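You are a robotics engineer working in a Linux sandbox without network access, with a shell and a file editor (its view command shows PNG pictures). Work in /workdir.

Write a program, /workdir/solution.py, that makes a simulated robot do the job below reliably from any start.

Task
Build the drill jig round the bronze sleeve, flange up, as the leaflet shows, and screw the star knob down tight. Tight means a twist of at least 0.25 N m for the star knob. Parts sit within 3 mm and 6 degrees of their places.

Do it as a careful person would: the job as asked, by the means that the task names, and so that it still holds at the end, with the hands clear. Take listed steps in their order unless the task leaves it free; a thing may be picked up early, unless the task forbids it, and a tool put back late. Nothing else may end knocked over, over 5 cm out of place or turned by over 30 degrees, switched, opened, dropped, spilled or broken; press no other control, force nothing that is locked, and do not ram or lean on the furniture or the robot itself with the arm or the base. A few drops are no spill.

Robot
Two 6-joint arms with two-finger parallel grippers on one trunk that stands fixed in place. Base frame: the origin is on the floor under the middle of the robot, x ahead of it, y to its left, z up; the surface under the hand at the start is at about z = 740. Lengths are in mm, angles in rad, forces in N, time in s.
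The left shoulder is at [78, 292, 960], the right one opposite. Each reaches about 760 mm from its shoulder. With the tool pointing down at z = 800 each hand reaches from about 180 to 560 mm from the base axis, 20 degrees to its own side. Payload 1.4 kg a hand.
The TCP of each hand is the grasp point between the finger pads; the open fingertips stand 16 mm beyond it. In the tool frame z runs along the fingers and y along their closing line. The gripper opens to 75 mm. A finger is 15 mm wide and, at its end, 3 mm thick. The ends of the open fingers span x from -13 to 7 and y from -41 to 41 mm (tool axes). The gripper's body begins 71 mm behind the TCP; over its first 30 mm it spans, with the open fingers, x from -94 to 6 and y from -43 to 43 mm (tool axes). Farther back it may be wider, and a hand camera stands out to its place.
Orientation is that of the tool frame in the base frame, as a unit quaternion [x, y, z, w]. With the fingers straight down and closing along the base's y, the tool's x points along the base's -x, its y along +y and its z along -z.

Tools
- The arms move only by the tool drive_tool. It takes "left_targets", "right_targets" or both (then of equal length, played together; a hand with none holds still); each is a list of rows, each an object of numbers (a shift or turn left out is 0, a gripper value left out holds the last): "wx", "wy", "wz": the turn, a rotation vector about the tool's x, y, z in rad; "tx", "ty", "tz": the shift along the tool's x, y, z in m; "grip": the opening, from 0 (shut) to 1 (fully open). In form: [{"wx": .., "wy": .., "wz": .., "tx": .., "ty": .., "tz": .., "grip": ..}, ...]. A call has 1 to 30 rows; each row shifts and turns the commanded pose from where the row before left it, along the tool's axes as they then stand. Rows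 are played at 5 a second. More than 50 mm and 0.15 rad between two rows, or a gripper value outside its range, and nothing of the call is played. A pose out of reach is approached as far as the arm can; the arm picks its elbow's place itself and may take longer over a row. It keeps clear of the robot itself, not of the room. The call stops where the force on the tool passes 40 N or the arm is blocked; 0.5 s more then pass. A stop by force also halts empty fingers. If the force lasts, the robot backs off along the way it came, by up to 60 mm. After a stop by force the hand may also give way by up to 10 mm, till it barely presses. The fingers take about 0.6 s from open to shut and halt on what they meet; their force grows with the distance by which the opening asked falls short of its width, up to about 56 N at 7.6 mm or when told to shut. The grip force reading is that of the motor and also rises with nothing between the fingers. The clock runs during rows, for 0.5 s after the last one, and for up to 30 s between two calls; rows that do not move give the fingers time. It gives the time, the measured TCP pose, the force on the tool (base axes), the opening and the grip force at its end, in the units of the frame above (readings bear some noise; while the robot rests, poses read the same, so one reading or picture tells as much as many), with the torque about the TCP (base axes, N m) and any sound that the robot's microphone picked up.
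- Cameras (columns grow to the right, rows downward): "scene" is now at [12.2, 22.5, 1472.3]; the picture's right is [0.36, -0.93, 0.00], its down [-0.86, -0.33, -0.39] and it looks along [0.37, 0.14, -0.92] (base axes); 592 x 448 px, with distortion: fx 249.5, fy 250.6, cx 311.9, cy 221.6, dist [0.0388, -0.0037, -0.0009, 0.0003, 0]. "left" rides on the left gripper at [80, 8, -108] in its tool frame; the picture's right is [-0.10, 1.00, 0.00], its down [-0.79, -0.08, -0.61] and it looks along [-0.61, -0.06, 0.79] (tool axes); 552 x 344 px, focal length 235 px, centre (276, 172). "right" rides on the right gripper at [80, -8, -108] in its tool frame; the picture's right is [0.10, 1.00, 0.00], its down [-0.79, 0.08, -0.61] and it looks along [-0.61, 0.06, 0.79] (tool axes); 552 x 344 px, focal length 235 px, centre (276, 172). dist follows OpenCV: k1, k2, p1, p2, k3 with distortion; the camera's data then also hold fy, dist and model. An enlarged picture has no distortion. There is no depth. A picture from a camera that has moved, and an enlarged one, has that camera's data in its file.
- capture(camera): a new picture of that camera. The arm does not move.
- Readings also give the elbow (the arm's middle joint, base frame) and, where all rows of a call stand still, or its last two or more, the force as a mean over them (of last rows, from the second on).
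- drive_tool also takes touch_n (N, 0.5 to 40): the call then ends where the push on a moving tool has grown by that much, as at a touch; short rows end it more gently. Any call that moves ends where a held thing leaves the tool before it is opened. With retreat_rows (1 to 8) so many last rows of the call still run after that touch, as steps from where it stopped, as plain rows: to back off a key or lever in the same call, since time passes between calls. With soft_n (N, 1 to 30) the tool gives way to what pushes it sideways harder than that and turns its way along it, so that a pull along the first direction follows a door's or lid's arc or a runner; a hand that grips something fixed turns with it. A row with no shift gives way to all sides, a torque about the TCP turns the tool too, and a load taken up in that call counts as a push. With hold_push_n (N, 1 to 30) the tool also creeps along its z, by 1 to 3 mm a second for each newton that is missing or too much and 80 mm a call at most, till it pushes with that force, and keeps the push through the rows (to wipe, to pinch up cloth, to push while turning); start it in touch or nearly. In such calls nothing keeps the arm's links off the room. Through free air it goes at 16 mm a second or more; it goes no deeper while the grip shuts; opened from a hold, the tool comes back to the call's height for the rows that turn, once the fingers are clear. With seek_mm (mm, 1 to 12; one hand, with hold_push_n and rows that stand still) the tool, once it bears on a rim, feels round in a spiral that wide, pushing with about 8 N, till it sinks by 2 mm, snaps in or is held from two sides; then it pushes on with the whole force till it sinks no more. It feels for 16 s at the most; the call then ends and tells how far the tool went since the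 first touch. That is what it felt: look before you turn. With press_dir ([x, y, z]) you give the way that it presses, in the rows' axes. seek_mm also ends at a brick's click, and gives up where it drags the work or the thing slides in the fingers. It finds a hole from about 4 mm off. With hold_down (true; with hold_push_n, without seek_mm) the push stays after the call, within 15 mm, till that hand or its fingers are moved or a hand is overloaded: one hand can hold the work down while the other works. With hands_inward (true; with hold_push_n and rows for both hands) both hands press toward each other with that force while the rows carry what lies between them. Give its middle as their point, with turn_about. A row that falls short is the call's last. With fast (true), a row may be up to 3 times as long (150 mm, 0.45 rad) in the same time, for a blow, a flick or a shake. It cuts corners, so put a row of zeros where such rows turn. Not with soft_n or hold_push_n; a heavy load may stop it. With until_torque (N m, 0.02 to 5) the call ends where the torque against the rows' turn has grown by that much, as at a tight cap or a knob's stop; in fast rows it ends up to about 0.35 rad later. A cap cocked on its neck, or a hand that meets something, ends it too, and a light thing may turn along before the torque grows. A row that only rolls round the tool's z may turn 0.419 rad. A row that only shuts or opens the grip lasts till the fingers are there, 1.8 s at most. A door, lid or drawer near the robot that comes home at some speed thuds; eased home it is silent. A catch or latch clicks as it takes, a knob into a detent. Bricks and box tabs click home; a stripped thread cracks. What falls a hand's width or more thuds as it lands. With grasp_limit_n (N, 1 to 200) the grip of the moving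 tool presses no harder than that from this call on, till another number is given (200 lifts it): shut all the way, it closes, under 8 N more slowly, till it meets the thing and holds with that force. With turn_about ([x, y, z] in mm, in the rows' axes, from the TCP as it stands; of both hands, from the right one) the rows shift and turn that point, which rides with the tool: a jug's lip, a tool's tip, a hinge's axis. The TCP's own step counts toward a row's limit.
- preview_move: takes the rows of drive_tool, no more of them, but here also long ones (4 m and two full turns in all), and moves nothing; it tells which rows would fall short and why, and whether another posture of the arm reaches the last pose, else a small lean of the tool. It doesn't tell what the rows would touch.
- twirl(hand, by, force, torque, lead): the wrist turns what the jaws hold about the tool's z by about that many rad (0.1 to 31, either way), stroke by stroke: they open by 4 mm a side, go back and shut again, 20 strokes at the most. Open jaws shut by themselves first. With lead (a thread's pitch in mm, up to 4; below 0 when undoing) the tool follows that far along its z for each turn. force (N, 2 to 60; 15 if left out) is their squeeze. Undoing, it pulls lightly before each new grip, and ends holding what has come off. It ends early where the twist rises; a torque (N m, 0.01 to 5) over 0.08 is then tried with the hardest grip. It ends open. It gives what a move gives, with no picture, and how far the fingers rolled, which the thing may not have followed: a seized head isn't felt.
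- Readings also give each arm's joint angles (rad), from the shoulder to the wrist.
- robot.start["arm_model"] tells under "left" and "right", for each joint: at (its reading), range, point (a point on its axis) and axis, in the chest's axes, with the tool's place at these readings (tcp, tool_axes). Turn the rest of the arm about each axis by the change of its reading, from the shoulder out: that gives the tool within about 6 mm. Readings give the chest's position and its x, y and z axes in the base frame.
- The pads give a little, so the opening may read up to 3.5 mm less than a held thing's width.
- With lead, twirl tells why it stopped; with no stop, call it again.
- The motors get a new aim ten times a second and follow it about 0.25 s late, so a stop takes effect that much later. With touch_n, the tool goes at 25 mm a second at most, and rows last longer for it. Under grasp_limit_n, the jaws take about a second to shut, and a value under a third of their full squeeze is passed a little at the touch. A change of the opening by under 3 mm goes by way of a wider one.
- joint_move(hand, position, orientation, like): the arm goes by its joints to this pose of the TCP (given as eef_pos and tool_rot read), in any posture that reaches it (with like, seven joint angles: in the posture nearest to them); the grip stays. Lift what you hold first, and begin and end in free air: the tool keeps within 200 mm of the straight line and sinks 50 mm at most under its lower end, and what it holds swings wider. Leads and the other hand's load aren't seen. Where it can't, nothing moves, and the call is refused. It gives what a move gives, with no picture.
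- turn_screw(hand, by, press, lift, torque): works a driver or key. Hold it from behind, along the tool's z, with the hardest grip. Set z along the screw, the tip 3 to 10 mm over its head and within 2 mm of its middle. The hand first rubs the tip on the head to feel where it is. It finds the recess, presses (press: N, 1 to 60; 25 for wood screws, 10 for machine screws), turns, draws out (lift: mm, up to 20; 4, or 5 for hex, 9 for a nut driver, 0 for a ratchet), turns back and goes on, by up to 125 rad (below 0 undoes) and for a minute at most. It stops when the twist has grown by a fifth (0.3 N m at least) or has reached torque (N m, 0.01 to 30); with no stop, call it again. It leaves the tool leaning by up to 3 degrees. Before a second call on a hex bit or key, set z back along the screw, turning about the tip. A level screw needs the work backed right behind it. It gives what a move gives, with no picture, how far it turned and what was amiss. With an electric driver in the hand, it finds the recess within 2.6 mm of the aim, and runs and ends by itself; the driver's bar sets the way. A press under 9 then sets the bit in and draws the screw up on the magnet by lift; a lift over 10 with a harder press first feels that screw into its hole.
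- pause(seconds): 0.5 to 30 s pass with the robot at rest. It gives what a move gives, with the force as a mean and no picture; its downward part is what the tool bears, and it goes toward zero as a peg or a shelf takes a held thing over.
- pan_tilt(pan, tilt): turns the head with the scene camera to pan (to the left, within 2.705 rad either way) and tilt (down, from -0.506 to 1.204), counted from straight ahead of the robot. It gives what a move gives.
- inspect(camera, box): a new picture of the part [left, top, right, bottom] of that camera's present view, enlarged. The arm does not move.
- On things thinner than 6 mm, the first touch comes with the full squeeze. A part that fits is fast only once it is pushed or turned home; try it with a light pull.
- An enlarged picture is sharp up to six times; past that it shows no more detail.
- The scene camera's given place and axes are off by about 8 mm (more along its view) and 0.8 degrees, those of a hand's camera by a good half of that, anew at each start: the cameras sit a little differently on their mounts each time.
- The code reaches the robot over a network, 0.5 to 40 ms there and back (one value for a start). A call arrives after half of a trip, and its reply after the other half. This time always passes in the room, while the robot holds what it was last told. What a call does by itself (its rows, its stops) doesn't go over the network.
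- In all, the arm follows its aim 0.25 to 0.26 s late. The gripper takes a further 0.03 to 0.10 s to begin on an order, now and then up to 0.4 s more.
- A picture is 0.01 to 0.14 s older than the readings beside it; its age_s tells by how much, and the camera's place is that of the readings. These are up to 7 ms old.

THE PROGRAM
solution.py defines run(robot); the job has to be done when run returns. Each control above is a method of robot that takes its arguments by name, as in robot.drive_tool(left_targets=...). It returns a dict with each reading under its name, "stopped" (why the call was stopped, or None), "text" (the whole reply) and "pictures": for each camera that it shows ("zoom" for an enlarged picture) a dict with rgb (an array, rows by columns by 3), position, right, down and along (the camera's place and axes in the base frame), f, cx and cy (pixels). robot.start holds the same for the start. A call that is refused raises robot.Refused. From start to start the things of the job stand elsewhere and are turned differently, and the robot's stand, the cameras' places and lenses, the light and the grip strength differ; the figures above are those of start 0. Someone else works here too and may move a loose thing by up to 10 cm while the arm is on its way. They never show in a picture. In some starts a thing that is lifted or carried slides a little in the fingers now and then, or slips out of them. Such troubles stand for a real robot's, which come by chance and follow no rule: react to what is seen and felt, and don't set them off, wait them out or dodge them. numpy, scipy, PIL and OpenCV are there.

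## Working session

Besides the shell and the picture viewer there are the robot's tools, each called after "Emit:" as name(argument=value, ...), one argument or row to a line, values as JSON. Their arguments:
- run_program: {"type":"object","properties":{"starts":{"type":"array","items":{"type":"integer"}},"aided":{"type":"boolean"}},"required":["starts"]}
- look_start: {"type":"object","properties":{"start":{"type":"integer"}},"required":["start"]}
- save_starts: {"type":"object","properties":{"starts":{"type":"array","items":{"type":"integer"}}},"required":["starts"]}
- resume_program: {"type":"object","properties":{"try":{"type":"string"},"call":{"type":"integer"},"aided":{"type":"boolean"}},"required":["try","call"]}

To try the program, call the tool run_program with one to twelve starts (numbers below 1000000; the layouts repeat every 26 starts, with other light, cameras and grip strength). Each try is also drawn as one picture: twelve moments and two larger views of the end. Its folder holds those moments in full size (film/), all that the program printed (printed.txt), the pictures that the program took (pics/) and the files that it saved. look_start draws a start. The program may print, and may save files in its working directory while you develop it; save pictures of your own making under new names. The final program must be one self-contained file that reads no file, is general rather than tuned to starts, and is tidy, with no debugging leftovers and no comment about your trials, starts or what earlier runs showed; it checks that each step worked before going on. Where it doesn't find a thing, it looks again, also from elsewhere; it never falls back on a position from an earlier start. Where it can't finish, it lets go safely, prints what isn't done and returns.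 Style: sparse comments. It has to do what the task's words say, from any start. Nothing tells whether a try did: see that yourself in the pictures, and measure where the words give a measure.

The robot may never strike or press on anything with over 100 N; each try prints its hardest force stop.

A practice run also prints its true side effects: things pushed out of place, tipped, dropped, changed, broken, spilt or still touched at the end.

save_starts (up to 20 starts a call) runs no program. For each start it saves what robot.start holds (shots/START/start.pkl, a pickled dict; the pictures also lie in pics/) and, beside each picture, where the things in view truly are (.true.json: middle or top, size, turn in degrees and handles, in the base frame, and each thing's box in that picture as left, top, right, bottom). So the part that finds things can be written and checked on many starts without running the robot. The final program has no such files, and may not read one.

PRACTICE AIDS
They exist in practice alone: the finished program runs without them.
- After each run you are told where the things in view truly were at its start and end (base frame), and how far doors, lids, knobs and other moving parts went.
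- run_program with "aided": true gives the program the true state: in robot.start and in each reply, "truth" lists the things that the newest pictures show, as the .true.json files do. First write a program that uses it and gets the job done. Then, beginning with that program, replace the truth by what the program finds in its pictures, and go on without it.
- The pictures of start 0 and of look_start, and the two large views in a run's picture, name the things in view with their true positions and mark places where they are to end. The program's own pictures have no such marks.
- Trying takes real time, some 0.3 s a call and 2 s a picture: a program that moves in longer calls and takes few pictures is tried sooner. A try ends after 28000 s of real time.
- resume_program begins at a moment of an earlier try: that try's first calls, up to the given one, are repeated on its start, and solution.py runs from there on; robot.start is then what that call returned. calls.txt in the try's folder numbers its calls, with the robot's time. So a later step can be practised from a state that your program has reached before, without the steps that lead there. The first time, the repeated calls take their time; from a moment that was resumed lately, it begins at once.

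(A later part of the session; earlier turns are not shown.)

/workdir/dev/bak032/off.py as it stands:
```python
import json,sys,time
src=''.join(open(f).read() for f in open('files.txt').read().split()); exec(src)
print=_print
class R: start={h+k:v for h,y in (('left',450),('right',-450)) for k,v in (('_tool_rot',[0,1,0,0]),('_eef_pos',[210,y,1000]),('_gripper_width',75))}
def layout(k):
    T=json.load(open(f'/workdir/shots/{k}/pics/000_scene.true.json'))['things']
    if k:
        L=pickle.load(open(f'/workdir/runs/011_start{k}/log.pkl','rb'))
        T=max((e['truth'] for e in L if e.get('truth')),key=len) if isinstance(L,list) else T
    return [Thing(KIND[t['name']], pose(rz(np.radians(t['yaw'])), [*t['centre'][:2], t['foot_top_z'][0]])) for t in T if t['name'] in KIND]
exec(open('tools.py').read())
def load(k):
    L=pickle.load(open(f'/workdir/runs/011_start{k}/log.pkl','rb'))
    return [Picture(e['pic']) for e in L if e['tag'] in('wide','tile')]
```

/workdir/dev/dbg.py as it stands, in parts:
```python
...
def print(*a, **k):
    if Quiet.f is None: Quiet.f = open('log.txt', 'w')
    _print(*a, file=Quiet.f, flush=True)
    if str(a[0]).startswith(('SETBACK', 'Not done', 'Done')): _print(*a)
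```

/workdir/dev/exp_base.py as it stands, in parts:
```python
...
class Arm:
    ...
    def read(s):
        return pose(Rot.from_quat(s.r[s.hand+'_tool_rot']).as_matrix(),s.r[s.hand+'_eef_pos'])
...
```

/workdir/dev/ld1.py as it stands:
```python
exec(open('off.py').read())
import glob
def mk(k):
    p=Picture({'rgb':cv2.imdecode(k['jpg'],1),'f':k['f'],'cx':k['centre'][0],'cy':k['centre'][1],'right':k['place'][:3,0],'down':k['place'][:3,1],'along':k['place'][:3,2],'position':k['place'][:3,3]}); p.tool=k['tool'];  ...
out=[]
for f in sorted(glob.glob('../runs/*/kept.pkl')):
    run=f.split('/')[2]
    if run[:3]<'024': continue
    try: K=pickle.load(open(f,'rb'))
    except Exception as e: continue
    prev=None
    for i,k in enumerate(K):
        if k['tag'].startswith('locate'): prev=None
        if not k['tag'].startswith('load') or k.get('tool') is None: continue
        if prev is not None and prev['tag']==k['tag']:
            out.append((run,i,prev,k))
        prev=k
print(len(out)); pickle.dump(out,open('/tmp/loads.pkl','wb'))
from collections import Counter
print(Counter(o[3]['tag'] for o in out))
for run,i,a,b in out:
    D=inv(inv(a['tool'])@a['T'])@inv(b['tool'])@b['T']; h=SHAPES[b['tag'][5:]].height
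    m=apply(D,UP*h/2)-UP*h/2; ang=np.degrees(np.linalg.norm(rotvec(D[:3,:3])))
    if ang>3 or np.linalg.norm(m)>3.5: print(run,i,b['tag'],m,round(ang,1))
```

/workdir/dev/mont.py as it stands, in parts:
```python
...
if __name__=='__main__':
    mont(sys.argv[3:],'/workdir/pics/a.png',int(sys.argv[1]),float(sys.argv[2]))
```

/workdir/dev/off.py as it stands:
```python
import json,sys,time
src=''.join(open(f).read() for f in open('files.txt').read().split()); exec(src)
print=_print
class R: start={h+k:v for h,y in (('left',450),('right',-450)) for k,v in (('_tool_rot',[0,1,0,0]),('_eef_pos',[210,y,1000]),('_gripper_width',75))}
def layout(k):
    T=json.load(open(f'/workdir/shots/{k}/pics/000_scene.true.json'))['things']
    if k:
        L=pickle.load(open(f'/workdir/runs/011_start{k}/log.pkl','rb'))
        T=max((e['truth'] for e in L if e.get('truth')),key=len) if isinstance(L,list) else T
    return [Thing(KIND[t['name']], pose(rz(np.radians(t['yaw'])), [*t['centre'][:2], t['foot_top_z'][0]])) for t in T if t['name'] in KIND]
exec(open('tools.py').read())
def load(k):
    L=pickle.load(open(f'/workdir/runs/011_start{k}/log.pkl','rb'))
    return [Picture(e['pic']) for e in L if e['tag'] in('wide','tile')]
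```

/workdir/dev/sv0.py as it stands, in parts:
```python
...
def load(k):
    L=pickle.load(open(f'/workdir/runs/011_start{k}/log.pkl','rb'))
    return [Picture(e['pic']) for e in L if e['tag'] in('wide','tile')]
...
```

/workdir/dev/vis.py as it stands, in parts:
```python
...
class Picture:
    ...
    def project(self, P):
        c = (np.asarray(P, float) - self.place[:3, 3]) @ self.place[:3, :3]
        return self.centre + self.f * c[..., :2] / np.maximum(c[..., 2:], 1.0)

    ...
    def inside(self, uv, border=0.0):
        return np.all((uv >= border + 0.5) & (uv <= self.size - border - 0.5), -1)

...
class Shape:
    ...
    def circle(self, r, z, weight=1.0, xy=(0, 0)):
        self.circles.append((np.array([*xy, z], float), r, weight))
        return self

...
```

```bash
cd /workdir/runs && grep -c "ORDER\|tight travel\|replanned" 038_*/log.txt; grep -h "^STOP" 038_*/log.txt | grep -v torque | cut -c1-200; for d in 037_* 038_*; do [ -f $d/log.txt ] && echo $d $(grep "turn True" $d/log.txt | tail -1 | cut -c1-90) $(grep -c pushed $d/log.txt); done; for d in 038_start282 038_start286 038_start287 038_start291 037_start281 037_start275; do echo == $d; grep -B3 -A3 "^SETBACK.*not where" $d/log.txt | grep -v "^Setback" | cut -c1-330; grep STOCK $d/log.txt | head -1 | cut -c1-330; done
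```

```text
038_start282/log.txt:1
038_start283/log.txt:3
038_start284/log.txt:1
038_start285/log.txt:2
038_start286/log.txt:0
038_start287/log.txt:2
038_start288/log.txt:1
038_start289/log.txt:0
038_start290/log.txt:1
038_start291/log.txt:0
038_start292/log.txt:0
038_start298/log.txt:1
037_start270 turn True 0.85 -2.836 [ -0.03 -0.17 130.75] [0.3, 0.3, 0.56] 40.1 13
037_start271 turn True 0.81 -2.566 [ -1.3 -0.67 131.3 ] [0.23, 0.27, 0.56] 40.0 12
037_start273 turn True 0.88 -0.238 [ -0.1 -0.39 130.55] [-0.03, 0.2, 0.62] 40.1 12
037_start274 turn True 0.82 -3.391 [ -1.09 0.61 131.66] [-0.27, -0.09, 0.58] 40.2 12
037_start275 turn True 0.69 -1.198 [ -1.53 0.59 132.1 ] [-0.22, -0.54, 0.56] 40.1 12
037_start276 turn True 0.79 -0.244 [ 1.14 -0.28 132.53] [-0.12, 0.18, 0.57] 40.2 12
037_start277 turn True 0.89 -2.070 [ -0.57 -0.27 131.59] [-0.12, 0.04, 0.56] 40.1 12
037_start278 turn True 0.86 -3.385 [ -0.78 -0.65 130.97] [-0.04, 0.24, 0.57] 40.0 18
037_start279 turn True 0.81 -0.969 [ -0.24 -0.16 132.05] [0.26, 0.2, 0.56] 39.9 12
037_start280 turn True 0.81 -1.286 [ 0.05 -0.25 131.73] [-0.19, -0.04, 0.58] 40.2 12
037_start281 turn True 0.89 -1.296 [ -0.2 0.91 131.96] [-0.22, -0.04, 0.6] 39.8 12
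038_start282 turn True 0.90 -2.342 [ 0.36 0.08 131.85] [0.25, 0.35, 0.58] 40.0 12
038_start283 turn True 0.84 0.035 [ -0.69 -0.61 130.49] [-0.24, 0.28, 0.57] 40.0 14
038_start284 turn True 0.80 -1.004 [ -1.48 0.56 130.48] [-0.06, -0.01, 0.57] 40.2 12
038_start285 turn True 0.87 0.797 [ 0.04 -0.7 130.79] [-0.04, 0.28, 0.62] 39.9 12
038_start286 turn True 0.86 -0.507 [ -1.13 1.33 131.39] [-0.22, -0.1, 0.56] 40.0 13
038_start287 turn True 0.97 -3.384 [ -1. 0.46 130.82] [0.17, 0.04, 0.59] 40.0 12
038_start288 turn True 0.90 -0.814 [ -0.93 -0.22 132.3 ] [-0.08, 0.13, 0.63] 40.0 12
038_start289 turn True 0.86 -0.529 [ 1.12 -0.39 131.41] [-0.05, 0.1, 0.59] 40.0 12
038_start290 turn True 0.83 -3.089 [ 0.55 0.6 131.87] [-0.04, 0.25, 0.56] 39.8 13
038_start291 turn True 0.84 -2.080 [ 0.23 -0.17 130.89] [-0.2, 0.07, 0.58] 39.8 12
038_start292 turn True 0.83 -0.777 [ 1.43 -0. 132.1 ] [-0.06, 0.06, 0.59] 40.0 14
038_start298 turn True 0.91 -1.564 [ 0.35 -0.24 132.97] [-0.11, 0.18, 0.58] 39.8 14
== 038_start282
  other state 0.04 / 0.04 403 [ 1.   -0.05  0.  ]
  locate ring 0.04 365 [535.75 -43.62 743.48] [-0.12 -0.65  0.87] 
SETBACK the ring is not where it was 113.7 
STOCK [('leaflet', 740, 15), ('base', 411, -260), ('holder', 550, -222), ('plate', 547, 253), ('sleeve', 441, 447), ('knob', 498, 115), ('ring', 616, -74), ('pillar', 546, -138), ('pillar', 550, -194), ('collar', 375, -118), ('bush', 575, -403), ('bush', 676, -43)] missing []
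  locate ring 0.80 433 [601.7  -68.13 743.06] [-14.39   6.1    3.63] 
ring right cost 9.4 [ 44. -30.] (array([345.,   0.]), array([0., 0., 1.])) t 163.1
STOCK [('leaflet', 740, 15), ('base', 410, -260), ('holder', 550, -222), ('plate', 547, 253), ('sleeve', 440, 447), ('knob', 498, 115), ('ring', 548, -48), ('pillar', 545, -137), ('pillar', 550, -194), ('collar', 375, -118), ('bush', 575, -402), ('bush', 676, -43)] missing []
== 038_start286
  other state 0.53 / 0.18 296 [0.01 0.01 1.  ]
  locate sleeve 0.18 332 [539.82 218.43 738.7 ] [ 34.9  -25.73  -1.33] 
SETBACK the sleeve is not where it was 223.1 
STOCK [('leaflet', 704, 3), ('base', 329, 146), ('holder', 533, -259), ('plate', 445, 357), ('sleeve', 567, 202), ('knob', 607, -244), ('pillar', 535, -232), ('pillar', 538, -175), ('collar', 377, -49), ('bush', 411, 7), ('bush', 334, -195)] missing []
  locate sleeve 0.74 389 [556.13 206.88 740.48] [-11.17   5.17   0.59] 
sleeve left cost 0.2 [ 20. -45.] False t 265.1
STOCK [('leaflet', 704, 3), ('base', 329, 146), ('holder', 533, -259), ('plate', 445, 357), ('sleeve', 516, 238), ('knob', 607, -244), ('ring', 474, 63), ('pillar', 535, -232), ('pillar', 537, -175), ('collar', 377, -49), ('bush', 411, 7), ('bush', 334, -195)] missing []
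== 038_start287
  load 0.79 650 [-0.04 -0.    0.11] [-0.04  0.06 -0.01] 40.9
  jig 0.19 226 [ 35.01 -26.93  15.8 ] [0.01 0.04]
SETBACK the base is not where it was 133.9 
  load 0.72 647 [-0.06 -0.   -0.03] [0.02 0.3  0.01] 40.9
  down 12 10.559539722654222
  down 3 2.8229515682019155
STOCK [('leaflet', 621, -1), ('base', 329, 124), ('holder', 488, -232), ('plate', 527, 63), ('sleeve', 458, 398), ('knob', 431, -60), ('ring', 442, 225), ('pillar', 490, -148), ('pillar', 489, -204), ('collar', 345, 12), ('bush', 541, -79), ('bush', 299, -112)] missing []
== 038_start291
  other state 0.12 / 0.05 236 [0.63 0.77 0.03]
  locate bush 0.05 175 [487.99 154.35 736.34] [38.18 -0.08 -1.71] 
SETBACK the bush is not where it was 787.7 
STOCK [('leaflet', 796, 336), ('base', 433, 311), ('holder', 534, -41), ('knob', 392, 184), ('collar', 433, 31), ('bush', 522, 157), ('bush', 408, 146, 'LYING')] missing []
  locate bush 0.80 170 [509.38 159.4  737.59] [-12.67   2.07  -2.23] 
bush left cost 3.0 [  0. -15.] False t 844.6
STOCK [('leaflet', 796, 336), ('base', 649, 209), ('holder', 536, -42), ('plate', 387, 513), ('sleeve', 497, 242), ('knob', 391, 184), ('ring', 572, 524), ('pillar', 555, 39), ('pillar', 543, -15), ('collar', 433, 31), ('bush', 522, 157), ('bush', 463, 153)] missing []
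== 037_start281
  other state 0.56 / 0.32 442 [ 0.01 -0.    1.  ]
  locate sleeve 0.32 430 [390.15 172.96 744.5 ] [-43.83  22.44  -1.73] 
SETBACK the sleeve is not where it was 205.5 
STOCK [('leaflet', 653, -46), ('base', 326, -197), ('holder', 486, -473), ('plate', 519, -180), ('sleeve', 391, 166), ('knob', 312, -545), ('pillar', 486, -389), ('pillar', 486, -445), ('collar', 602, -310), ('bush', 424, -235), ('bush', 476, -330)] missing []
  locate sleeve 0.81 463 [388.41 168.85 747.24] [-2.36  2.37  7.3 ] 
sleeve right cost 3.6 [36. 60.] (array([370.,  25.]), array([0., 0., 1.])) t 257.3
STOCK [('leaflet', 653, -46), ('base', 326, -197), ('holder', 486, -473), ('plate', 519, -180), ('sleeve', 450, 143), ('knob', 312, -545), ('ring', 283, -59), ('pillar', 486, -389), ('pillar', 486, -445), ('collar', 602, -310), ('bush', 424, -235), ('bush', 476, -330)] missing []
== 037_start275
  other state 0.02 / 0.02 173 [0. 0. 1.]
  locate bush 0.02 173 [ 404.39 -167.36  741.14] [-1.04  0.38  0.77] 
SETBACK the bush is not where it was 816.2 
STOCK [('leaflet', 723, -3), ('base', 373, 120), ('holder', 547, -113), ('knob', 304, -307), ('collar', 340, -84), ('bush', 654, -177), ('bush', 339, -176, 'LYING')] missing []
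  other state 0.46 / 0.64 173 [-0.    0.01 -1.  ]
  locate bush 0.64 222 [ 332.79 -181.29  753.42] [-6.22 -4.99  5.05] [-0.98 -0.2  -0.01]
STOCK [('leaflet', 733, -6), ('base', 373, 120), ('holder', 548, -112), ('plate', 505, 253), ('sleeve', 554, 70), ('knob', 304, -307), ('ring', 449, -53), ('pillar', 575, -34), ('pillar', 557, -86), ('collar', 340, -84), ('bush', 417, -161), ('bush', 654, -177)] missing []
```

```bash
cd /workdir/dev && cat > tr.py <<'EOF'
exec(open('ld1.py').read().split("out=[]")[0])
ims=[]
for run,a,b in (('038_start291',(458,154),(403,147)),('037_start275',(410,-165),(333,-181))):
    K=pickle.load(open(f'../runs/{run}/kept.pkl','rb')); row=[]
    for i,k in enumerate(K):
        p=mk(k); uv=p.project([[*a,752],[*b,750]]); ins=p.inside(uv,0)
        if ins.any() and k['tag']!='seat':
            im=np.ascontiguousarray(p.rgb[...,::-1])
            for (u,v),c,o in zip(uv,((0,255,0),(0,0,255)),ins):
                if o: cv2.circle(im,(int(u),int(v)),30,c,2)
            im=cv2.resize(im,(330,206),interpolation=cv2.INTER_AREA); cv2.putText(im,f'{run[-3:]} {i} {k["tag"]}',(3,14),0,.5,(255,0,0),2); row.append((i,k['tag'],im))
    first=[i for i,k in enumerate(K) if k['tag']=='locate bush'][0]
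    print(run,'first bush locate',first,[(i,t) for i,t,_ in row if i<=first])
    row=[r[2] for r in row if r[0]<=first][-10:]; ims+=row+[0*row[0]]*(10-len(row))
cv2.imwrite('/workdir/pics/a.png',np.vstack([np.hstack(ims[i:i+5]) for i in range(0,20,5)]))
EOF
python3 tr.py; grep -h "^pillar\|^plate\|^sleeve\|^ring\|^slide\|^bush\|^knob\|tight\|ORDER\|SETBACK\|^drag" ../runs/038_start291/log.txt ../runs/037_start275/log.txt | cut -c1-150; grep -h "ORDER\|tight travel\|replanned" ../runs/038_*/log.txt
```

```text
038_start291 first bush locate 76 [(1, 'cal'), (3, 'cal'), (6, 'locate sleeve'), (21, 'load ring'), (27, 'jig'), (38, 'jig'), (44, 'load pillar'), (45, 'jig'), (46, 'load pillar'), (47, 'jig'), (48, 'jig'), (49, 'jig'), (50, 'jig'), (67, 'load plate'), (68, 'jig'), (69, 'jig'), (70, 'jig'), (71, 'jig'), (72, 'load plate'), (73, 'jig'), (74, 'jig'), (76, 'locate bush')]
037_start275 first bush locate 77 [(0, 'cal'), (1, 'cal'), (2, 'cal'), (3, 'cal'), (26, 'jig'), (27, 'jig'), (33, 'load pillar'), (34, 'jig'), (35, 'load pillar'), (36, 'jig'), (37, 'jig'), (38, 'jig'), (67, 'load plate'), (72, 'load plate'), (73, 'jig'), (74, 'jig'), (75, 'jig'), (77, 'locate bush')]
slide [-229.08  110.93    0.  ] left [  36. -135.] ['sleeve']
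slide [-229.08  110.93    0.  ] left [  36. -135.] ['sleeve']
sleeve left cost 4.1 [10.  0.] (array([470., 475.]), array([0., 0., 1.])) t 82.2
slide [-216.88  105.5     0.  ] left [  36. -135.] []
ring left cost 5.2 [-13. 180.] False t 245.7
sleeve left cost 0.0 [  10. -120.] False t 366.9
pillar left cost 0.6 [  28. -165.] False t 460.6
pillar left cost 1.7 [ 28. -30.] False t 566.9
plate left cost 0.2 [ 10. 180.] False t 670.0
bush left cost 0.6 [  0. -15.] False t 772.0
SETBACK the bush is not where it was 787.7 
bush left cost 3.0 [  0. -15.] False t 844.6
drag bush left cost 2.4 [ -0. -25.   0.] [ 0.34  0.04 -0.94] []
bush left cost 8.4 [-38. 180.] (array([420., 475.]), array([0., 0., 1.])) t 1025.8
bush left cost 1.7 [   0. -150.] False t 1117.8
knob left cost 0.3 [  0. -90.] False t 1265.7
Done: the jig is built and the knob is tight.
ring left cost 2.0 [-13. -45.] False t 96.2
sleeve left cost 0.8 [ 20. -90.] False t 223.3
pillar left cost 2.4 [  44. -150.] False t 338.2
pillar right cost 0.3 [28.  0.] False t 513.7
tight travel -0.2
plate left cost 0.6 [ 10. 180.] False t 645.4
bush left cost 3.8 [ 28. 180.] False t 783.8
SETBACK the bush is not where it was 816.2 
bush left cost 12.0 [66. -0.] (array([442.62, 275.  ]), array([0.2 , 0.  , 0.98])) t 874.6
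tight travel -0.0
bush left cost 0.6 [-13. -15.] False t 1002.7
bush right cost 7.5 [36. 15.] (array([ 520., -300.]), array([0., 0., 1.])) t 1098.5
bush right cost 2.8 [28.  0.] False t 1172.8
SETBACK the collar slipped out 1303.1 
knob right cost 4.4 [ 10. -60.] (array([395., -50.]), array([0., 0., 1.])) t 1431.2
knob left cost 0.4 [  0. -45.] False t 1506.3
Done: the jig is built and the knob is tight.
tight travel -0.1
tight travel -0.1
tight travel -1.5
tight travel -2.6
tight travel -0.1
ORDER [-13.   -10.08  -8.12] 0.0868337993040035
ORDER [18.6  12.53 10.93] 0.09735790225562548
tight travel -0.0
tight travel -0.4
tight travel -0.1
tight travel -4.2
tight travel -0.1
```

View /workdir/pics/a.png

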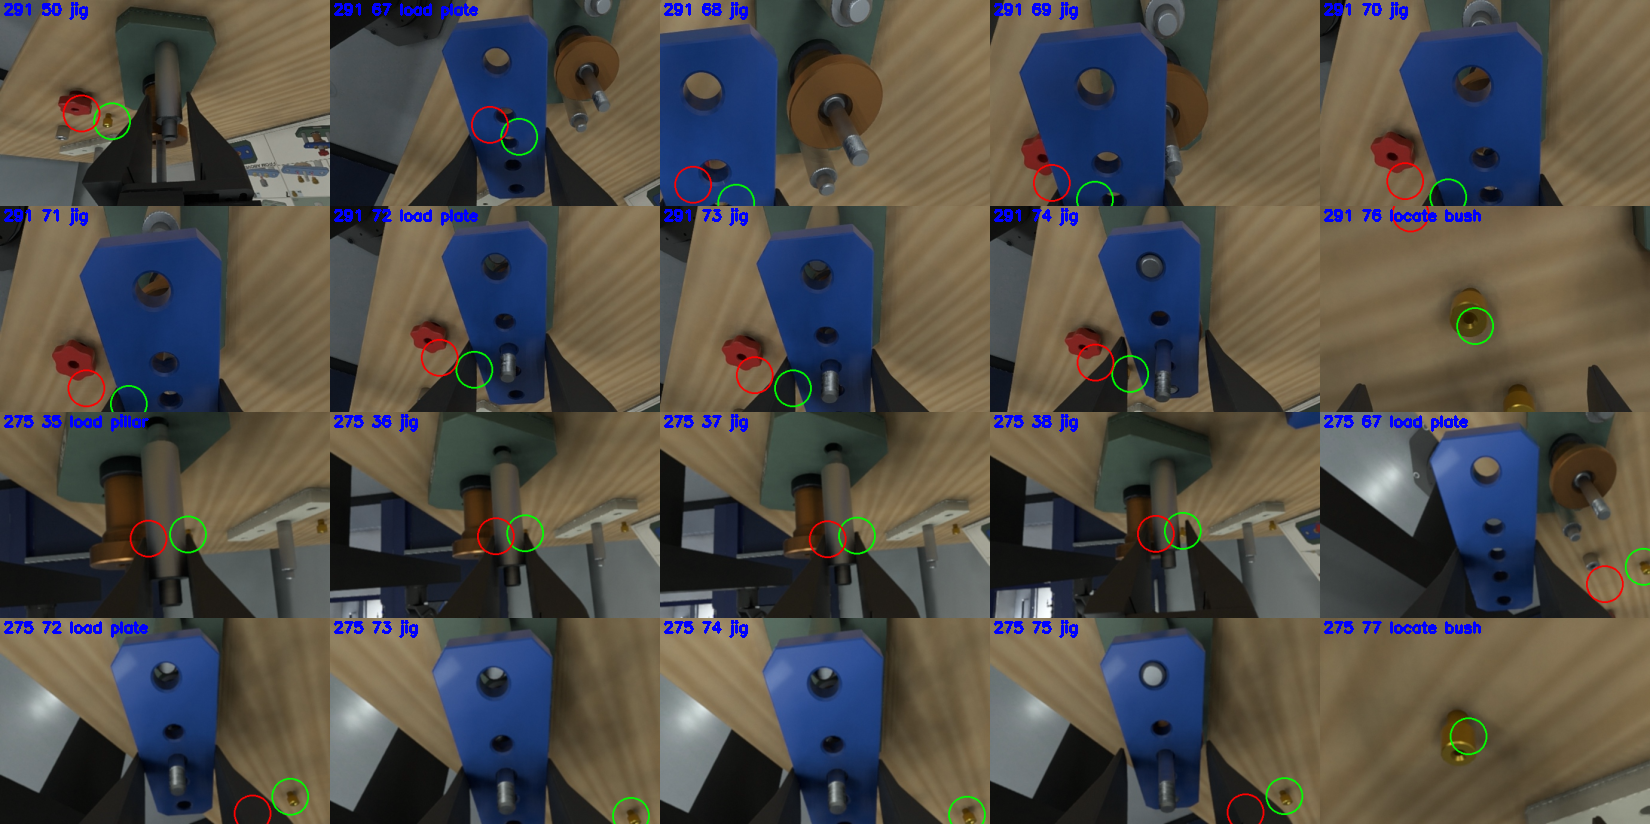

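```bash
cd /workdir; diff solution.py dev/final039.py && echo same; wc solution.py; grep -n "open(\|pickle\|#D\|imwrite\|\.save(" solution.py | head; ls /workdir; sort -k2 -n dev/memmon.txt | tail -3
```

```text
same
  2274  14160 111617 solution.py
dev
pics
runs
shots
solution.py
start0sort: cannot read: dev/memmon.txt: No such file or directory
```

Emit:
run_program(
  starts=[309,304,293,294,295,296,297,299,300,301,302,303],
)

```text
start 309: the program ran to its end; ended at 1758 s after 824 calls; force stops 0; side effects: none; picture: runs/039_start309/film.png
truly, at the start (base frame, mm): jig base middle [501.0, 109.0, 814.0], turned 88.0 degrees; rest ring middle [301.0, 263.0, 746.0], turned -76.0 degrees; bronze sleeve middle [358.0, 403.0, 771.0], turned -3.0 degrees; guide pillar middle [535.0, -123.0, 796.0], turned -89.0 degrees; drill bush middle [601.0, -48.0, 752.0], turned -74.0 degrees; guide pillar middle [536.0, -179.0, 796.0], turned -89.0 degrees; drill bush middle [674.0, -102.0, 752.0], turned -154.0 degrees; bush plate middle [503.0, 323.0, 746.0], turned -76.0 degrees; clamping collar middle [357.0, 132.0, 753.0], turned -170.0 degrees; star knob middle [382.0, 59.0, 753.0], turned -143.0 degrees; pillar holder middle [537.0, -207.0, 750.0], turned -89.0 degrees; leaflet middle [766.0, 177.0, 873.0], turned -100.0 degrees
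truly, at the end (base frame, mm): jig base middle [326.0, -64.0, 814.0], turned 88.0 degrees; rest ring middle [326.0, -63.0, 766.0], turned 146.0 degrees; bronze sleeve middle [326.0, -63.0, 803.0], turned 40.0 degrees; guide pillar middle [324.0, -120.0, 796.0], turned -15.0 degrees; drill bush middle [327.0, -41.0, 847.0], turned -17.0 degrees; guide pillar middle [328.0, -8.0, 796.0], turned 120.0 degrees; drill bush middle [325.0, -87.0, 847.0], turned 118.0 degrees; bush plate middle [326.0, -64.0, 840.0], turned -92.0 degrees; clamping collar middle [326.0, -64.0, 859.0], turned -156.0 degrees; star knob middle [326.0, -64.0, 885.0], turned -120.0 degrees
Setback: the sleeve slipped out
Done: the jig is built and the knob is tight.

start 304: the program ran to its end; ended at 1453 s after 673 calls; force stops 0; side effects: none; picture: runs/039_start304/film.png
truly, at the start (base frame, mm): jig base middle [319.0, 104.0, 814.0], turned -7.0 degrees; rest ring middle [547.0, 213.0, 746.0], turned 31.0 degrees; bronze sleeve middle [313.0, 239.0, 771.0], turned -105.0 degrees; guide pillar middle [490.0, -97.0, 796.0], turned -98.0 degrees; drill bush middle [627.0, -22.0, 752.0], turned -158.0 degrees; guide pillar middle [482.0, -152.0, 796.0], turned -98.0 degrees; drill bush middle [451.0, 81.0, 752.0], turned -58.0 degrees; bush plate middle [533.0, 336.0, 746.0], turned 44.0 degrees; clamping collar middle [337.0, -28.0, 753.0], turned 69.0 degrees; star knob middle [285.0, -122.0, 753.0], turned 7.0 degrees; pillar holder middle [478.0, -180.0, 750.0], turned -98.0 degrees
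truly, at the end (base frame, mm): jig base middle [319.0, 104.0, 814.0], turned -7.0 degrees; rest ring middle [319.0, 104.0, 766.0], turned 114.0 degrees; bronze sleeve middle [318.0, 105.0, 803.0], turned -128.0 degrees; guide pillar middle [263.0, 111.0, 796.0], turned -171.0 degrees; guide pillar middle [375.0, 98.0, 796.0], turned -96.0 degrees; drill bush middle [296.0, 107.0, 847.0], turned 100.0 degrees; bush plate middle [318.0, 105.0, 840.0], turned -7.0 degrees; clamping collar middle [319.0, 105.0, 859.0], turned 92.0 degrees; star knob middle [319.0, 104.0, 885.0], turned 161.0 degrees
Setback: the plate is not where it was
Done: the jig is built and the knob is tight.

start 293: the program ran to its end; ended at 2198 s after 960 calls; force stops 0; side effects: none; picture: runs/039_start293/film.png
truly, at the start (base frame, mm): jig base middle [464.0, 93.0, 814.0], turned 81.0 degrees; rest ring middle [539.0, -55.0, 746.0], turned 149.0 degrees; bronze sleeve middle [428.0, 251.0, 771.0], turned -129.0 degrees; guide pillar middle [569.0, -139.0, 796.0], turned -115.0 degrees; drill bush middle [615.0, -43.0, 752.0], turned -28.0 degrees; guide pillar middle [545.0, -189.0, 796.0], turned -115.0 degrees; drill bush middle [350.0, -222.0, 752.0], turned 95.0 degrees; bush plate middle [467.0, 401.0, 746.0], turned -103.0 degrees; clamping collar middle [388.0, -95.0, 753.0], turned 117.0 degrees; star knob middle [409.0, -248.0, 753.0], turned -159.0 degrees; pillar holder middle [533.0, -215.0, 750.0], turned -115.0 degrees
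truly, at the end (base frame, mm): jig base middle [391.0, 119.0, 814.0], turned 81.0 degrees; rest ring middle [392.0, 119.0, 766.0], turned 4.0 degrees; bronze sleeve middle [391.0, 119.0, 803.0], turned -137.0 degrees; guide pillar middle [399.0, 174.0, 796.0], turned -141.0 degrees; drill bush middle [387.0, 96.0, 847.0], turned -69.0 degrees; guide pillar middle [383.0, 63.0, 796.0], turned -67.0 degrees; drill bush middle [394.0, 141.0, 847.0], turned -142.0 degrees; bush plate middle [391.0, 118.0, 840.0], turned 81.0 degrees; clamping collar middle [391.0, 119.0, 859.0], turned 64.0 degrees; star knob middle [391.0, 119.0, 885.0], turned -129.0 degrees
Setback: the bush has turned in the fingers
Setback: the knob is not where it was
Done: the jig is built and the knob is tight.

start 294: the program ran to its end; ended at 1432 s after 654 calls; force stops 0; side effects: none; picture: runs/039_start294/film.png
truly, at the start (base frame, mm): jig base middle [370.0, 143.0, 814.0], turned 47.0 degrees; rest ring middle [357.0, 471.0, 746.0], turned 129.0 degrees; bronze sleeve middle [375.0, 317.0, 771.0], turned 72.0 degrees; guide pillar middle [529.0, -36.0, 796.0], turned -80.0 degrees; drill bush middle [429.0, -49.0, 752.0], turned 93.0 degrees; guide pillar middle [538.0, -91.0, 796.0], turned -80.0 degrees; drill bush middle [323.0, -163.0, 752.0], turned 44.0 degrees; bush plate middle [620.0, 285.0, 746.0], turned -24.0 degrees; clamping collar middle [581.0, 45.0, 753.0], turned 142.0 degrees; star knob middle [643.0, -65.0, 753.0], turned -151.0 degrees; pillar holder middle [543.0, -119.0, 750.0], turned -80.0 degrees
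truly, at the end (base frame, mm): jig base middle [369.0, 143.0, 814.0], turned 47.0 degrees; rest ring middle [369.0, 143.0, 766.0], turned 23.0 degrees; bronze sleeve middle [369.0, 143.0, 803.0], turned 42.0 degrees; guide pillar middle [408.0, 184.0, 796.0], turned -135.0 degrees; drill bush middle [384.0, 161.0, 847.0], turned 47.0 degrees; guide pillar middle [331.0, 102.0, 796.0], turned -59.0 degrees; drill bush middle [353.0, 127.0, 847.0], turned 104.0 degrees; bush plate middle [369.0, 144.0, 840.0], turned 47.0 degrees; clamping collar middle [369.0, 143.0, 859.0], turned -143.0 degrees; star knob middle [369.0, 143.0, 885.0], turned -10.0 degrees
Done: the jig is built and the knob is tight.

start 295: the program ran to its end; ended at 1531 s after 709 calls; force stops 0; side effects: none; picture: runs/039_start295/film.png
truly, at the start (base frame, mm): jig base middle [377.0, 101.0, 814.0], turned 134.0 degrees; rest ring middle [430.0, 262.0, 746.0], turned 158.0 degrees; bronze sleeve middle [519.0, 24.0, 771.0], turned -20.0 degrees; guide pillar middle [522.0, -112.0, 796.0], turned -88.0 degrees; drill bush middle [396.0, -138.0, 752.0], turned 100.0 degrees; guide pillar middle [524.0, -168.0, 796.0], turned -88.0 degrees; drill bush middle [738.0, -299.0, 752.0], turned -172.0 degrees; bush plate middle [584.0, 298.0, 746.0], turned 173.0 degrees; clamping collar middle [424.0, -203.0, 753.0], turned -35.0 degrees; star knob middle [418.0, -305.0, 753.0], turned 133.0 degrees; pillar holder middle [525.0, -196.0, 750.0], turned -88.0 degrees
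truly, at the end (base frame, mm): jig base middle [376.0, 101.0, 814.0], turned 134.0 degrees; rest ring middle [377.0, 101.0, 766.0], turned 171.0 degrees; bronze sleeve middle [376.0, 101.0, 803.0], turned 7.0 degrees; guide pillar middle [338.0, 142.0, 796.0], turned -62.0 degrees; drill bush middle [360.0, 118.0, 847.0], turned 114.0 degrees; guide pillar middle [415.0, 60.0, 796.0], turned 15.0 degrees; drill bush middle [392.0, 84.0, 847.0], turned 139.0 degrees; bush plate middle [376.0, 101.0, 840.0], turned 134.0 degrees; clamping collar middle [376.0, 101.0, 859.0], turned -110.0 degrees; star knob middle [376.0, 101.0, 885.0], turned 105.0 degrees
Done: the jig is built and the knob is tight.

start 296: the program ran to its end; ended at 1550 s after 731 calls; force stops 0; side effects: none; picture: runs/039_start296/film.png
truly, at the start (base frame, mm): jig base middle [487.0, 265.0, 814.0], turned -11.0 degrees; rest ring middle [515.0, 391.0, 746.0], turned 15.0 degrees; bronze sleeve middle [266.0, 165.0, 771.0], turned 116.0 degrees; guide pillar middle [463.0, -87.0, 796.0], turned -89.0 degrees; drill bush middle [557.0, -290.0, 752.0], turned -56.0 degrees; guide pillar middle [464.0, -143.0, 796.0], turned -89.0 degrees; drill bush middle [354.0, -186.0, 752.0], turned 136.0 degrees; bush plate middle [498.0, 82.0, 746.0], turned -159.0 degrees; clamping collar middle [342.0, -79.0, 753.0], turned 169.0 degrees; star knob middle [615.0, -196.0, 753.0], turned -131.0 degrees; pillar holder middle [464.0, -171.0, 750.0], turned -89.0 degrees; leaflet middle [705.0, 110.0, 873.0], turned -91.0 degrees
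truly, at the end (base frame, mm): jig base middle [403.0, 218.0, 814.0], turned -8.0 degrees; rest ring middle [403.0, 218.0, 766.0], turned 131.0 degrees; bronze sleeve middle [404.0, 218.0, 803.0], turned 155.0 degrees; guide pillar middle [347.0, 226.0, 796.0], turned -33.0 degrees; drill bush middle [425.0, 215.0, 847.0], turned 13.0 degrees; guide pillar middle [458.0, 210.0, 796.0], turned -143.0 degrees; drill bush middle [380.0, 221.0, 847.0], turned -172.0 degrees; bush plate middle [402.0, 218.0, 840.0], turned 172.0 degrees; clamping collar middle [403.0, 218.0, 859.0], turned -139.0 degrees; star knob middle [403.0, 218.0, 885.0], turned -68.0 degrees
Setback: the ring is not where it was
Done: the jig is built and the knob is tight.

start 297: the program ran to its end; ended at 1583 s after 771 calls; force stops 0; side effects: none; picture: runs/039_start297/film.png
truly, at the start (base frame, mm): jig base middle [461.0, 186.0, 814.0], turned -35.0 degrees; rest ring middle [332.0, 323.0, 746.0], turned 63.0 degrees; bronze sleeve middle [363.0, 551.0, 771.0], turned -127.0 degrees; guide pillar middle [612.0, 164.0, 796.0], turned -83.0 degrees; drill bush middle [335.0, 51.0, 752.0], turned -117.0 degrees; guide pillar middle [619.0, 109.0, 796.0], turned -83.0 degrees; drill bush middle [538.0, -18.0, 752.0], turned -75.0 degrees; bush plate middle [580.0, 506.0, 746.0], turned 94.0 degrees; clamping collar middle [478.0, 340.0, 753.0], turned 165.0 degrees; star knob middle [422.0, -27.0, 753.0], turned 168.0 degrees
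truly, at the end (base frame, mm): jig base middle [392.0, 158.0, 814.0], turned -36.0 degrees; rest ring middle [392.0, 157.0, 766.0], turned -3.0 degrees; bronze sleeve middle [392.0, 158.0, 803.0], turned 167.0 degrees; guide pillar middle [347.0, 191.0, 796.0], turned -96.0 degrees; drill bush middle [373.0, 172.0, 847.0], turned -108.0 degrees; guide pillar middle [437.0, 125.0, 796.0], turned -5.0 degrees; bush plate middle [392.0, 158.0, 840.0], turned -36.0 degrees; clamping collar middle [392.0, 157.0, 859.0], turned 129.0 degrees; star knob middle [392.0, 158.0, 885.0], turned -65.0 degrees
Done: the jig is built and the knob is tight.

start 299: the program ran to its end; ended at 1752 s after 830 calls; force stops 0; side effects: none; picture: runs/039_start299/film.png
truly, at the start (base frame, mm): jig base middle [434.0, 209.0, 814.0], turned 10.0 degrees; rest ring middle [464.0, 444.0, 746.0], turned -159.0 degrees; bronze sleeve middle [359.0, 490.0, 771.0], turned -170.0 degrees; guide pillar middle [608.0, 125.0, 796.0], turned -100.0 degrees; drill bush middle [549.0, -180.0, 752.0], turned 108.0 degrees; guide pillar middle [598.0, 69.0, 796.0], turned -100.0 degrees; drill bush middle [394.0, -12.0, 752.0], turned -37.0 degrees; bush plate middle [591.0, 375.0, 746.0], turned -60.0 degrees; clamping collar middle [372.0, 84.0, 753.0], turned 45.0 degrees; star knob middle [437.0, -140.0, 753.0], turned -146.0 degrees; pillar holder middle [593.0, 42.0, 750.0], turned -100.0 degrees
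truly, at the end (base frame, mm): jig base middle [434.0, 209.0, 814.0], turned 10.0 degrees; rest ring middle [434.0, 209.0, 766.0], turned 136.0 degrees; bronze sleeve middle [433.0, 209.0, 803.0], turned 139.0 degrees; drill bush middle [410.0, 206.0, 847.0], turned -34.0 degrees; guide pillar middle [378.0, 200.0, 796.0], turned -95.0 degrees; drill bush middle [455.0, 213.0, 847.0], turned -5.0 degrees; bush plate middle [433.0, 209.0, 840.0], turned 10.0 degrees; clamping collar middle [433.0, 210.0, 859.0], turned 85.0 degrees; star knob middle [434.0, 209.0, 885.0], turned -63.0 degrees
Setback: the pillar slipped out
Setback: the knob slipped out
Setback: the knob is not where it was
Done: the jig is built and the knob is tight.

start 300: the program ran to its end; ended at 1387 s after 629 calls; force stops 0; side effects: none; picture: runs/039_start300/film.png
truly, at the start (base frame, mm): jig base middle [247.0, 108.0, 814.0], turned -10.0 degrees; rest ring middle [381.0, 297.0, 746.0], turned 134.0 degrees; bronze sleeve middle [251.0, 296.0, 771.0], turned -35.0 degrees; guide pillar middle [458.0, 49.0, 796.0], turned -82.0 degrees; drill bush middle [603.0, -47.0, 752.0], turned -135.0 degrees; guide pillar middle [466.0, -6.0, 796.0], turned -82.0 degrees; drill bush middle [225.0, -13.0, 752.0], turned -3.0 degrees; bush plate middle [478.0, 184.0, 746.0], turned 10.0 degrees; clamping collar middle [563.0, -147.0, 753.0], turned 89.0 degrees; star knob middle [329.0, -1.0, 753.0], turned -67.0 degrees; pillar holder middle [470.0, -34.0, 750.0], turned -82.0 degrees; leaflet middle [736.0, 267.0, 873.0], turned -92.0 degrees
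truly, at the end (base frame, mm): jig base middle [298.0, 116.0, 814.0], turned -9.0 degrees; rest ring middle [298.0, 116.0, 766.0], turned 110.0 degrees; bronze sleeve middle [298.0, 116.0, 803.0], turned -74.0 degrees; guide pillar middle [353.0, 107.0, 796.0], turned 6.0 degrees; guide pillar middle [243.0, 126.0, 796.0], turned -128.0 degrees; drill bush middle [276.0, 120.0, 847.0], turned 170.0 degrees; bush plate middle [298.0, 116.0, 840.0], turned -9.0 degrees; clamping collar middle [298.0, 115.0, 859.0], turned 81.0 degrees; star knob middle [298.0, 116.0, 885.0], turned -88.0 degrees
Done: the jig is built and the knob is tight.

start 301: the program ran to its end; ended at 1742 s after 821 calls; force stops 0; side effects: none; picture: runs/039_start301/film.png
truly, at the start (base frame, mm): jig base middle [379.0, 119.0, 814.0], turned 58.0 degrees; rest ring middle [456.0, -58.0, 746.0], turned 109.0 degrees; bronze sleeve middle [564.0, 67.0, 771.0], turned -68.0 degrees; guide pillar middle [585.0, -39.0, 796.0], turned -110.0 degrees; drill bush middle [666.0, -184.0, 752.0], turned 8.0 degrees; guide pillar middle [566.0, -92.0, 796.0], turned -110.0 degrees; drill bush middle [423.0, -167.0, 752.0], turned 94.0 degrees; bush plate middle [513.0, 253.0, 746.0], turned -79.0 degrees; clamping collar middle [345.0, -89.0, 753.0], turned -7.0 degrees; star knob middle [309.0, -316.0, 753.0], turned 161.0 degrees; pillar holder middle [557.0, -118.0, 750.0], turned -110.0 degrees
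truly, at the end (base frame, mm): jig base middle [379.0, 119.0, 814.0], turned 58.0 degrees; rest ring middle [380.0, 119.0, 766.0], turned -86.0 degrees; bronze sleeve middle [379.0, 119.0, 803.0], turned -69.0 degrees; guide pillar middle [408.0, 167.0, 796.0], turned -166.0 degrees; drill bush middle [367.0, 99.0, 847.0], turned 84.0 degrees; guide pillar middle [349.0, 71.0, 796.0], turned -75.0 degrees; drill bush middle [391.0, 138.0, 847.0], turned 17.0 degrees; bush plate middle [379.0, 119.0, 840.0], turned 59.0 degrees; clamping collar middle [379.0, 119.0, 859.0], turned 97.0 degrees; star knob middle [379.0, 119.0, 885.0], turned 161.0 degrees
Setback: the knob slipped out
Done: the jig is built and the knob is tight.

start 302: the program ran to its end; ended at 662 s after 440 calls; force stops 0; side effects: none; picture: runs/039_start302/film.png
truly, at the start (base frame, mm): jig base middle [486.0, 239.0, 814.0], turned -169.0 degrees; rest ring middle [379.0, 401.0, 746.0], turned 58.0 degrees; guide pillar middle [468.0, -33.0, 796.0], turned -67.0 degrees; drill bush middle [482.0, 115.0, 752.0], turned 135.0 degrees; guide pillar middle [490.0, -84.0, 796.0], turned -67.0 degrees; drill bush middle [359.0, 18.0, 752.0], turned 63.0 degrees; bush plate middle [623.0, 221.0, 746.0], turned 95.0 degrees; clamping collar middle [485.0, 56.0, 753.0], turned -82.0 degrees; star knob middle [677.0, -74.0, 753.0], turned -83.0 degrees; pillar holder middle [500.0, -110.0, 750.0], turned -67.0 degrees
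truly, at the end (base frame, mm): jig base middle [471.0, 215.0, 814.0], turned -168.0 degrees; rest ring middle [471.0, 214.0, 766.0], turned -51.0 degrees; bronze sleeve middle [471.0, 215.0, 803.0], turned -89.0 degrees; guide pillar middle [526.0, 226.0, 796.0], turned -34.0 degrees; drill bush middle [482.0, 115.0, 752.0], turned 135.0 degrees; guide pillar middle [416.0, 204.0, 796.0], turned -50.0 degrees; drill bush middle [359.0, 18.0, 752.0], turned 63.0 degrees; bush plate middle [623.0, 221.0, 746.0], turned 95.0 degrees; clamping collar middle [485.0, 56.0, 753.0], turned -82.0 degrees; star knob middle [677.0, -74.0, 753.0], turned -83.0 degrees
Setback: the base is not where it was
Setback: there is no way to move the plate
Setback: there is no way to move the plate
Setback: there is no way to move the plate
Setback: there is no way to move the plate
Setback: there is no way to move the plate
Setback: there is no way to move the plate
Setback: there is no way to move the plate
Setback: there is no way to move the plate
Setback: there is no way to move the plate
Setback: there is no way to move the plate
Setback: there is no way to move the plate
Setback: there is no way to move the plate
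Setback: there is no way to move the plate
Setback: there is no way to move the plate
Setback: there is no way to move the plate
Not done, still to be fitted: plate, bush, bush, collar, knob

start 303: the program ran to its end; ended at 1529 s after 704 calls; force stops 0; side effects: none; picture: runs/039_start303/film.png
truly, at the start (base frame, mm): jig base middle [319.0, 440.0, 814.0], turned -17.0 degrees; rest ring middle [464.0, 564.0, 746.0], turned 45.0 degrees; bronze sleeve middle [420.0, 136.0, 771.0], turned -81.0 degrees; guide pillar middle [477.0, 46.0, 796.0], turned -81.0 degrees; drill bush middle [319.0, -84.0, 752.0], turned 93.0 degrees; guide pillar middle [486.0, -9.0, 796.0], turned -81.0 degrees; drill bush middle [582.0, 154.0, 752.0], turned -7.0 degrees; bush plate middle [511.0, 357.0, 746.0], turned 77.0 degrees; clamping collar middle [719.0, -30.0, 753.0], turned 73.0 degrees; star knob middle [365.0, -13.0, 753.0], turned 6.0 degrees; pillar holder middle [490.0, -37.0, 750.0], turned -81.0 degrees; leaflet middle [747.0, 233.0, 873.0], turned -81.0 degrees
truly, at the end (base frame, mm): jig base middle [319.0, 440.0, 814.0], turned -17.0 degrees; rest ring middle [319.0, 440.0, 766.0], turned 133.0 degrees; bronze sleeve middle [319.0, 440.0, 803.0], turned -24.0 degrees; guide pillar middle [266.0, 456.0, 796.0], turned 58.0 degrees; drill bush middle [297.0, 446.0, 847.0], turned -133.0 degrees; guide pillar middle [373.0, 423.0, 796.0], turned 72.0 degrees; drill bush middle [341.0, 433.0, 847.0], turned 111.0 degrees; bush plate middle [319.0, 439.0, 840.0], turned -17.0 degrees; clamping collar middle [319.0, 440.0, 859.0], turned 53.0 degrees; star knob middle [319.0, 440.0, 885.0], turned 103.0 degrees
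Done: the jig is built and the knob is tight.
```

```bash
cd /workdir/dev; python3 pv.py last '039_*'; ls ../runs/039_start302 ../runs/039_start302/film; tail -5 ../runs/039_start302/calls.txt | cut -c1-200; wc -l *.py | tail -30; grep -n "no way to move" *.py
```

```text
../runs/039_start302:
calls.txt
film
film.png
pics
printed.txt
solution.py

../runs/039_start302/film:
00_0s.png
01_45s.png
02_95s.png
03_145s.png
04_193s.png
05_275s.png
06_432s.png
07_563s.png
08_591s.png
09_613s.png
10_647s.png
11_662s.png
436 661.8 s inspect
437 661.9 s inspect
438 661.9 s inspect
439 661.9 s inspect
440 662.0 s inspect
   322 plan.py
    13 plan0.py
    31 plan1.py
    28 plan2.py
    33 plan3.py
    46 plan4.py
   240 plan_027.py
   195 plan_v1.py
    46 pshapes.py
    23 pv.py
    11 reach.py
   257 see.py
   172 see_v1.py
     9 sub.py
    30 sv0.py
    14 sv1.py
    23 sv2.py
    10 sv3.py
    10 sv4.py
     8 t.py
    11 t1.py
   350 tidy1.py
    13 tools.py
    15 tr.py
    26 unused.py
   302 vis.py
   234 world.py
   119 world_old.py
   214 world_v1.py
 10960 total
final034.py:2058:            raise Setback(f"there is no way to move the {things[0].kind}")
final039.py:2113:            raise Setback(f"there is no way to move the {things[0].kind}")
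job.py:556:            raise Setback(f"there is no way to move the {things[0].kind}")
job_027.py:479:            raise Setback(f"there is no way to move the {things[0].kind}")
job_v1.py:382:            raise Setback(f"there is no way to move the {things[0].kind}")
```

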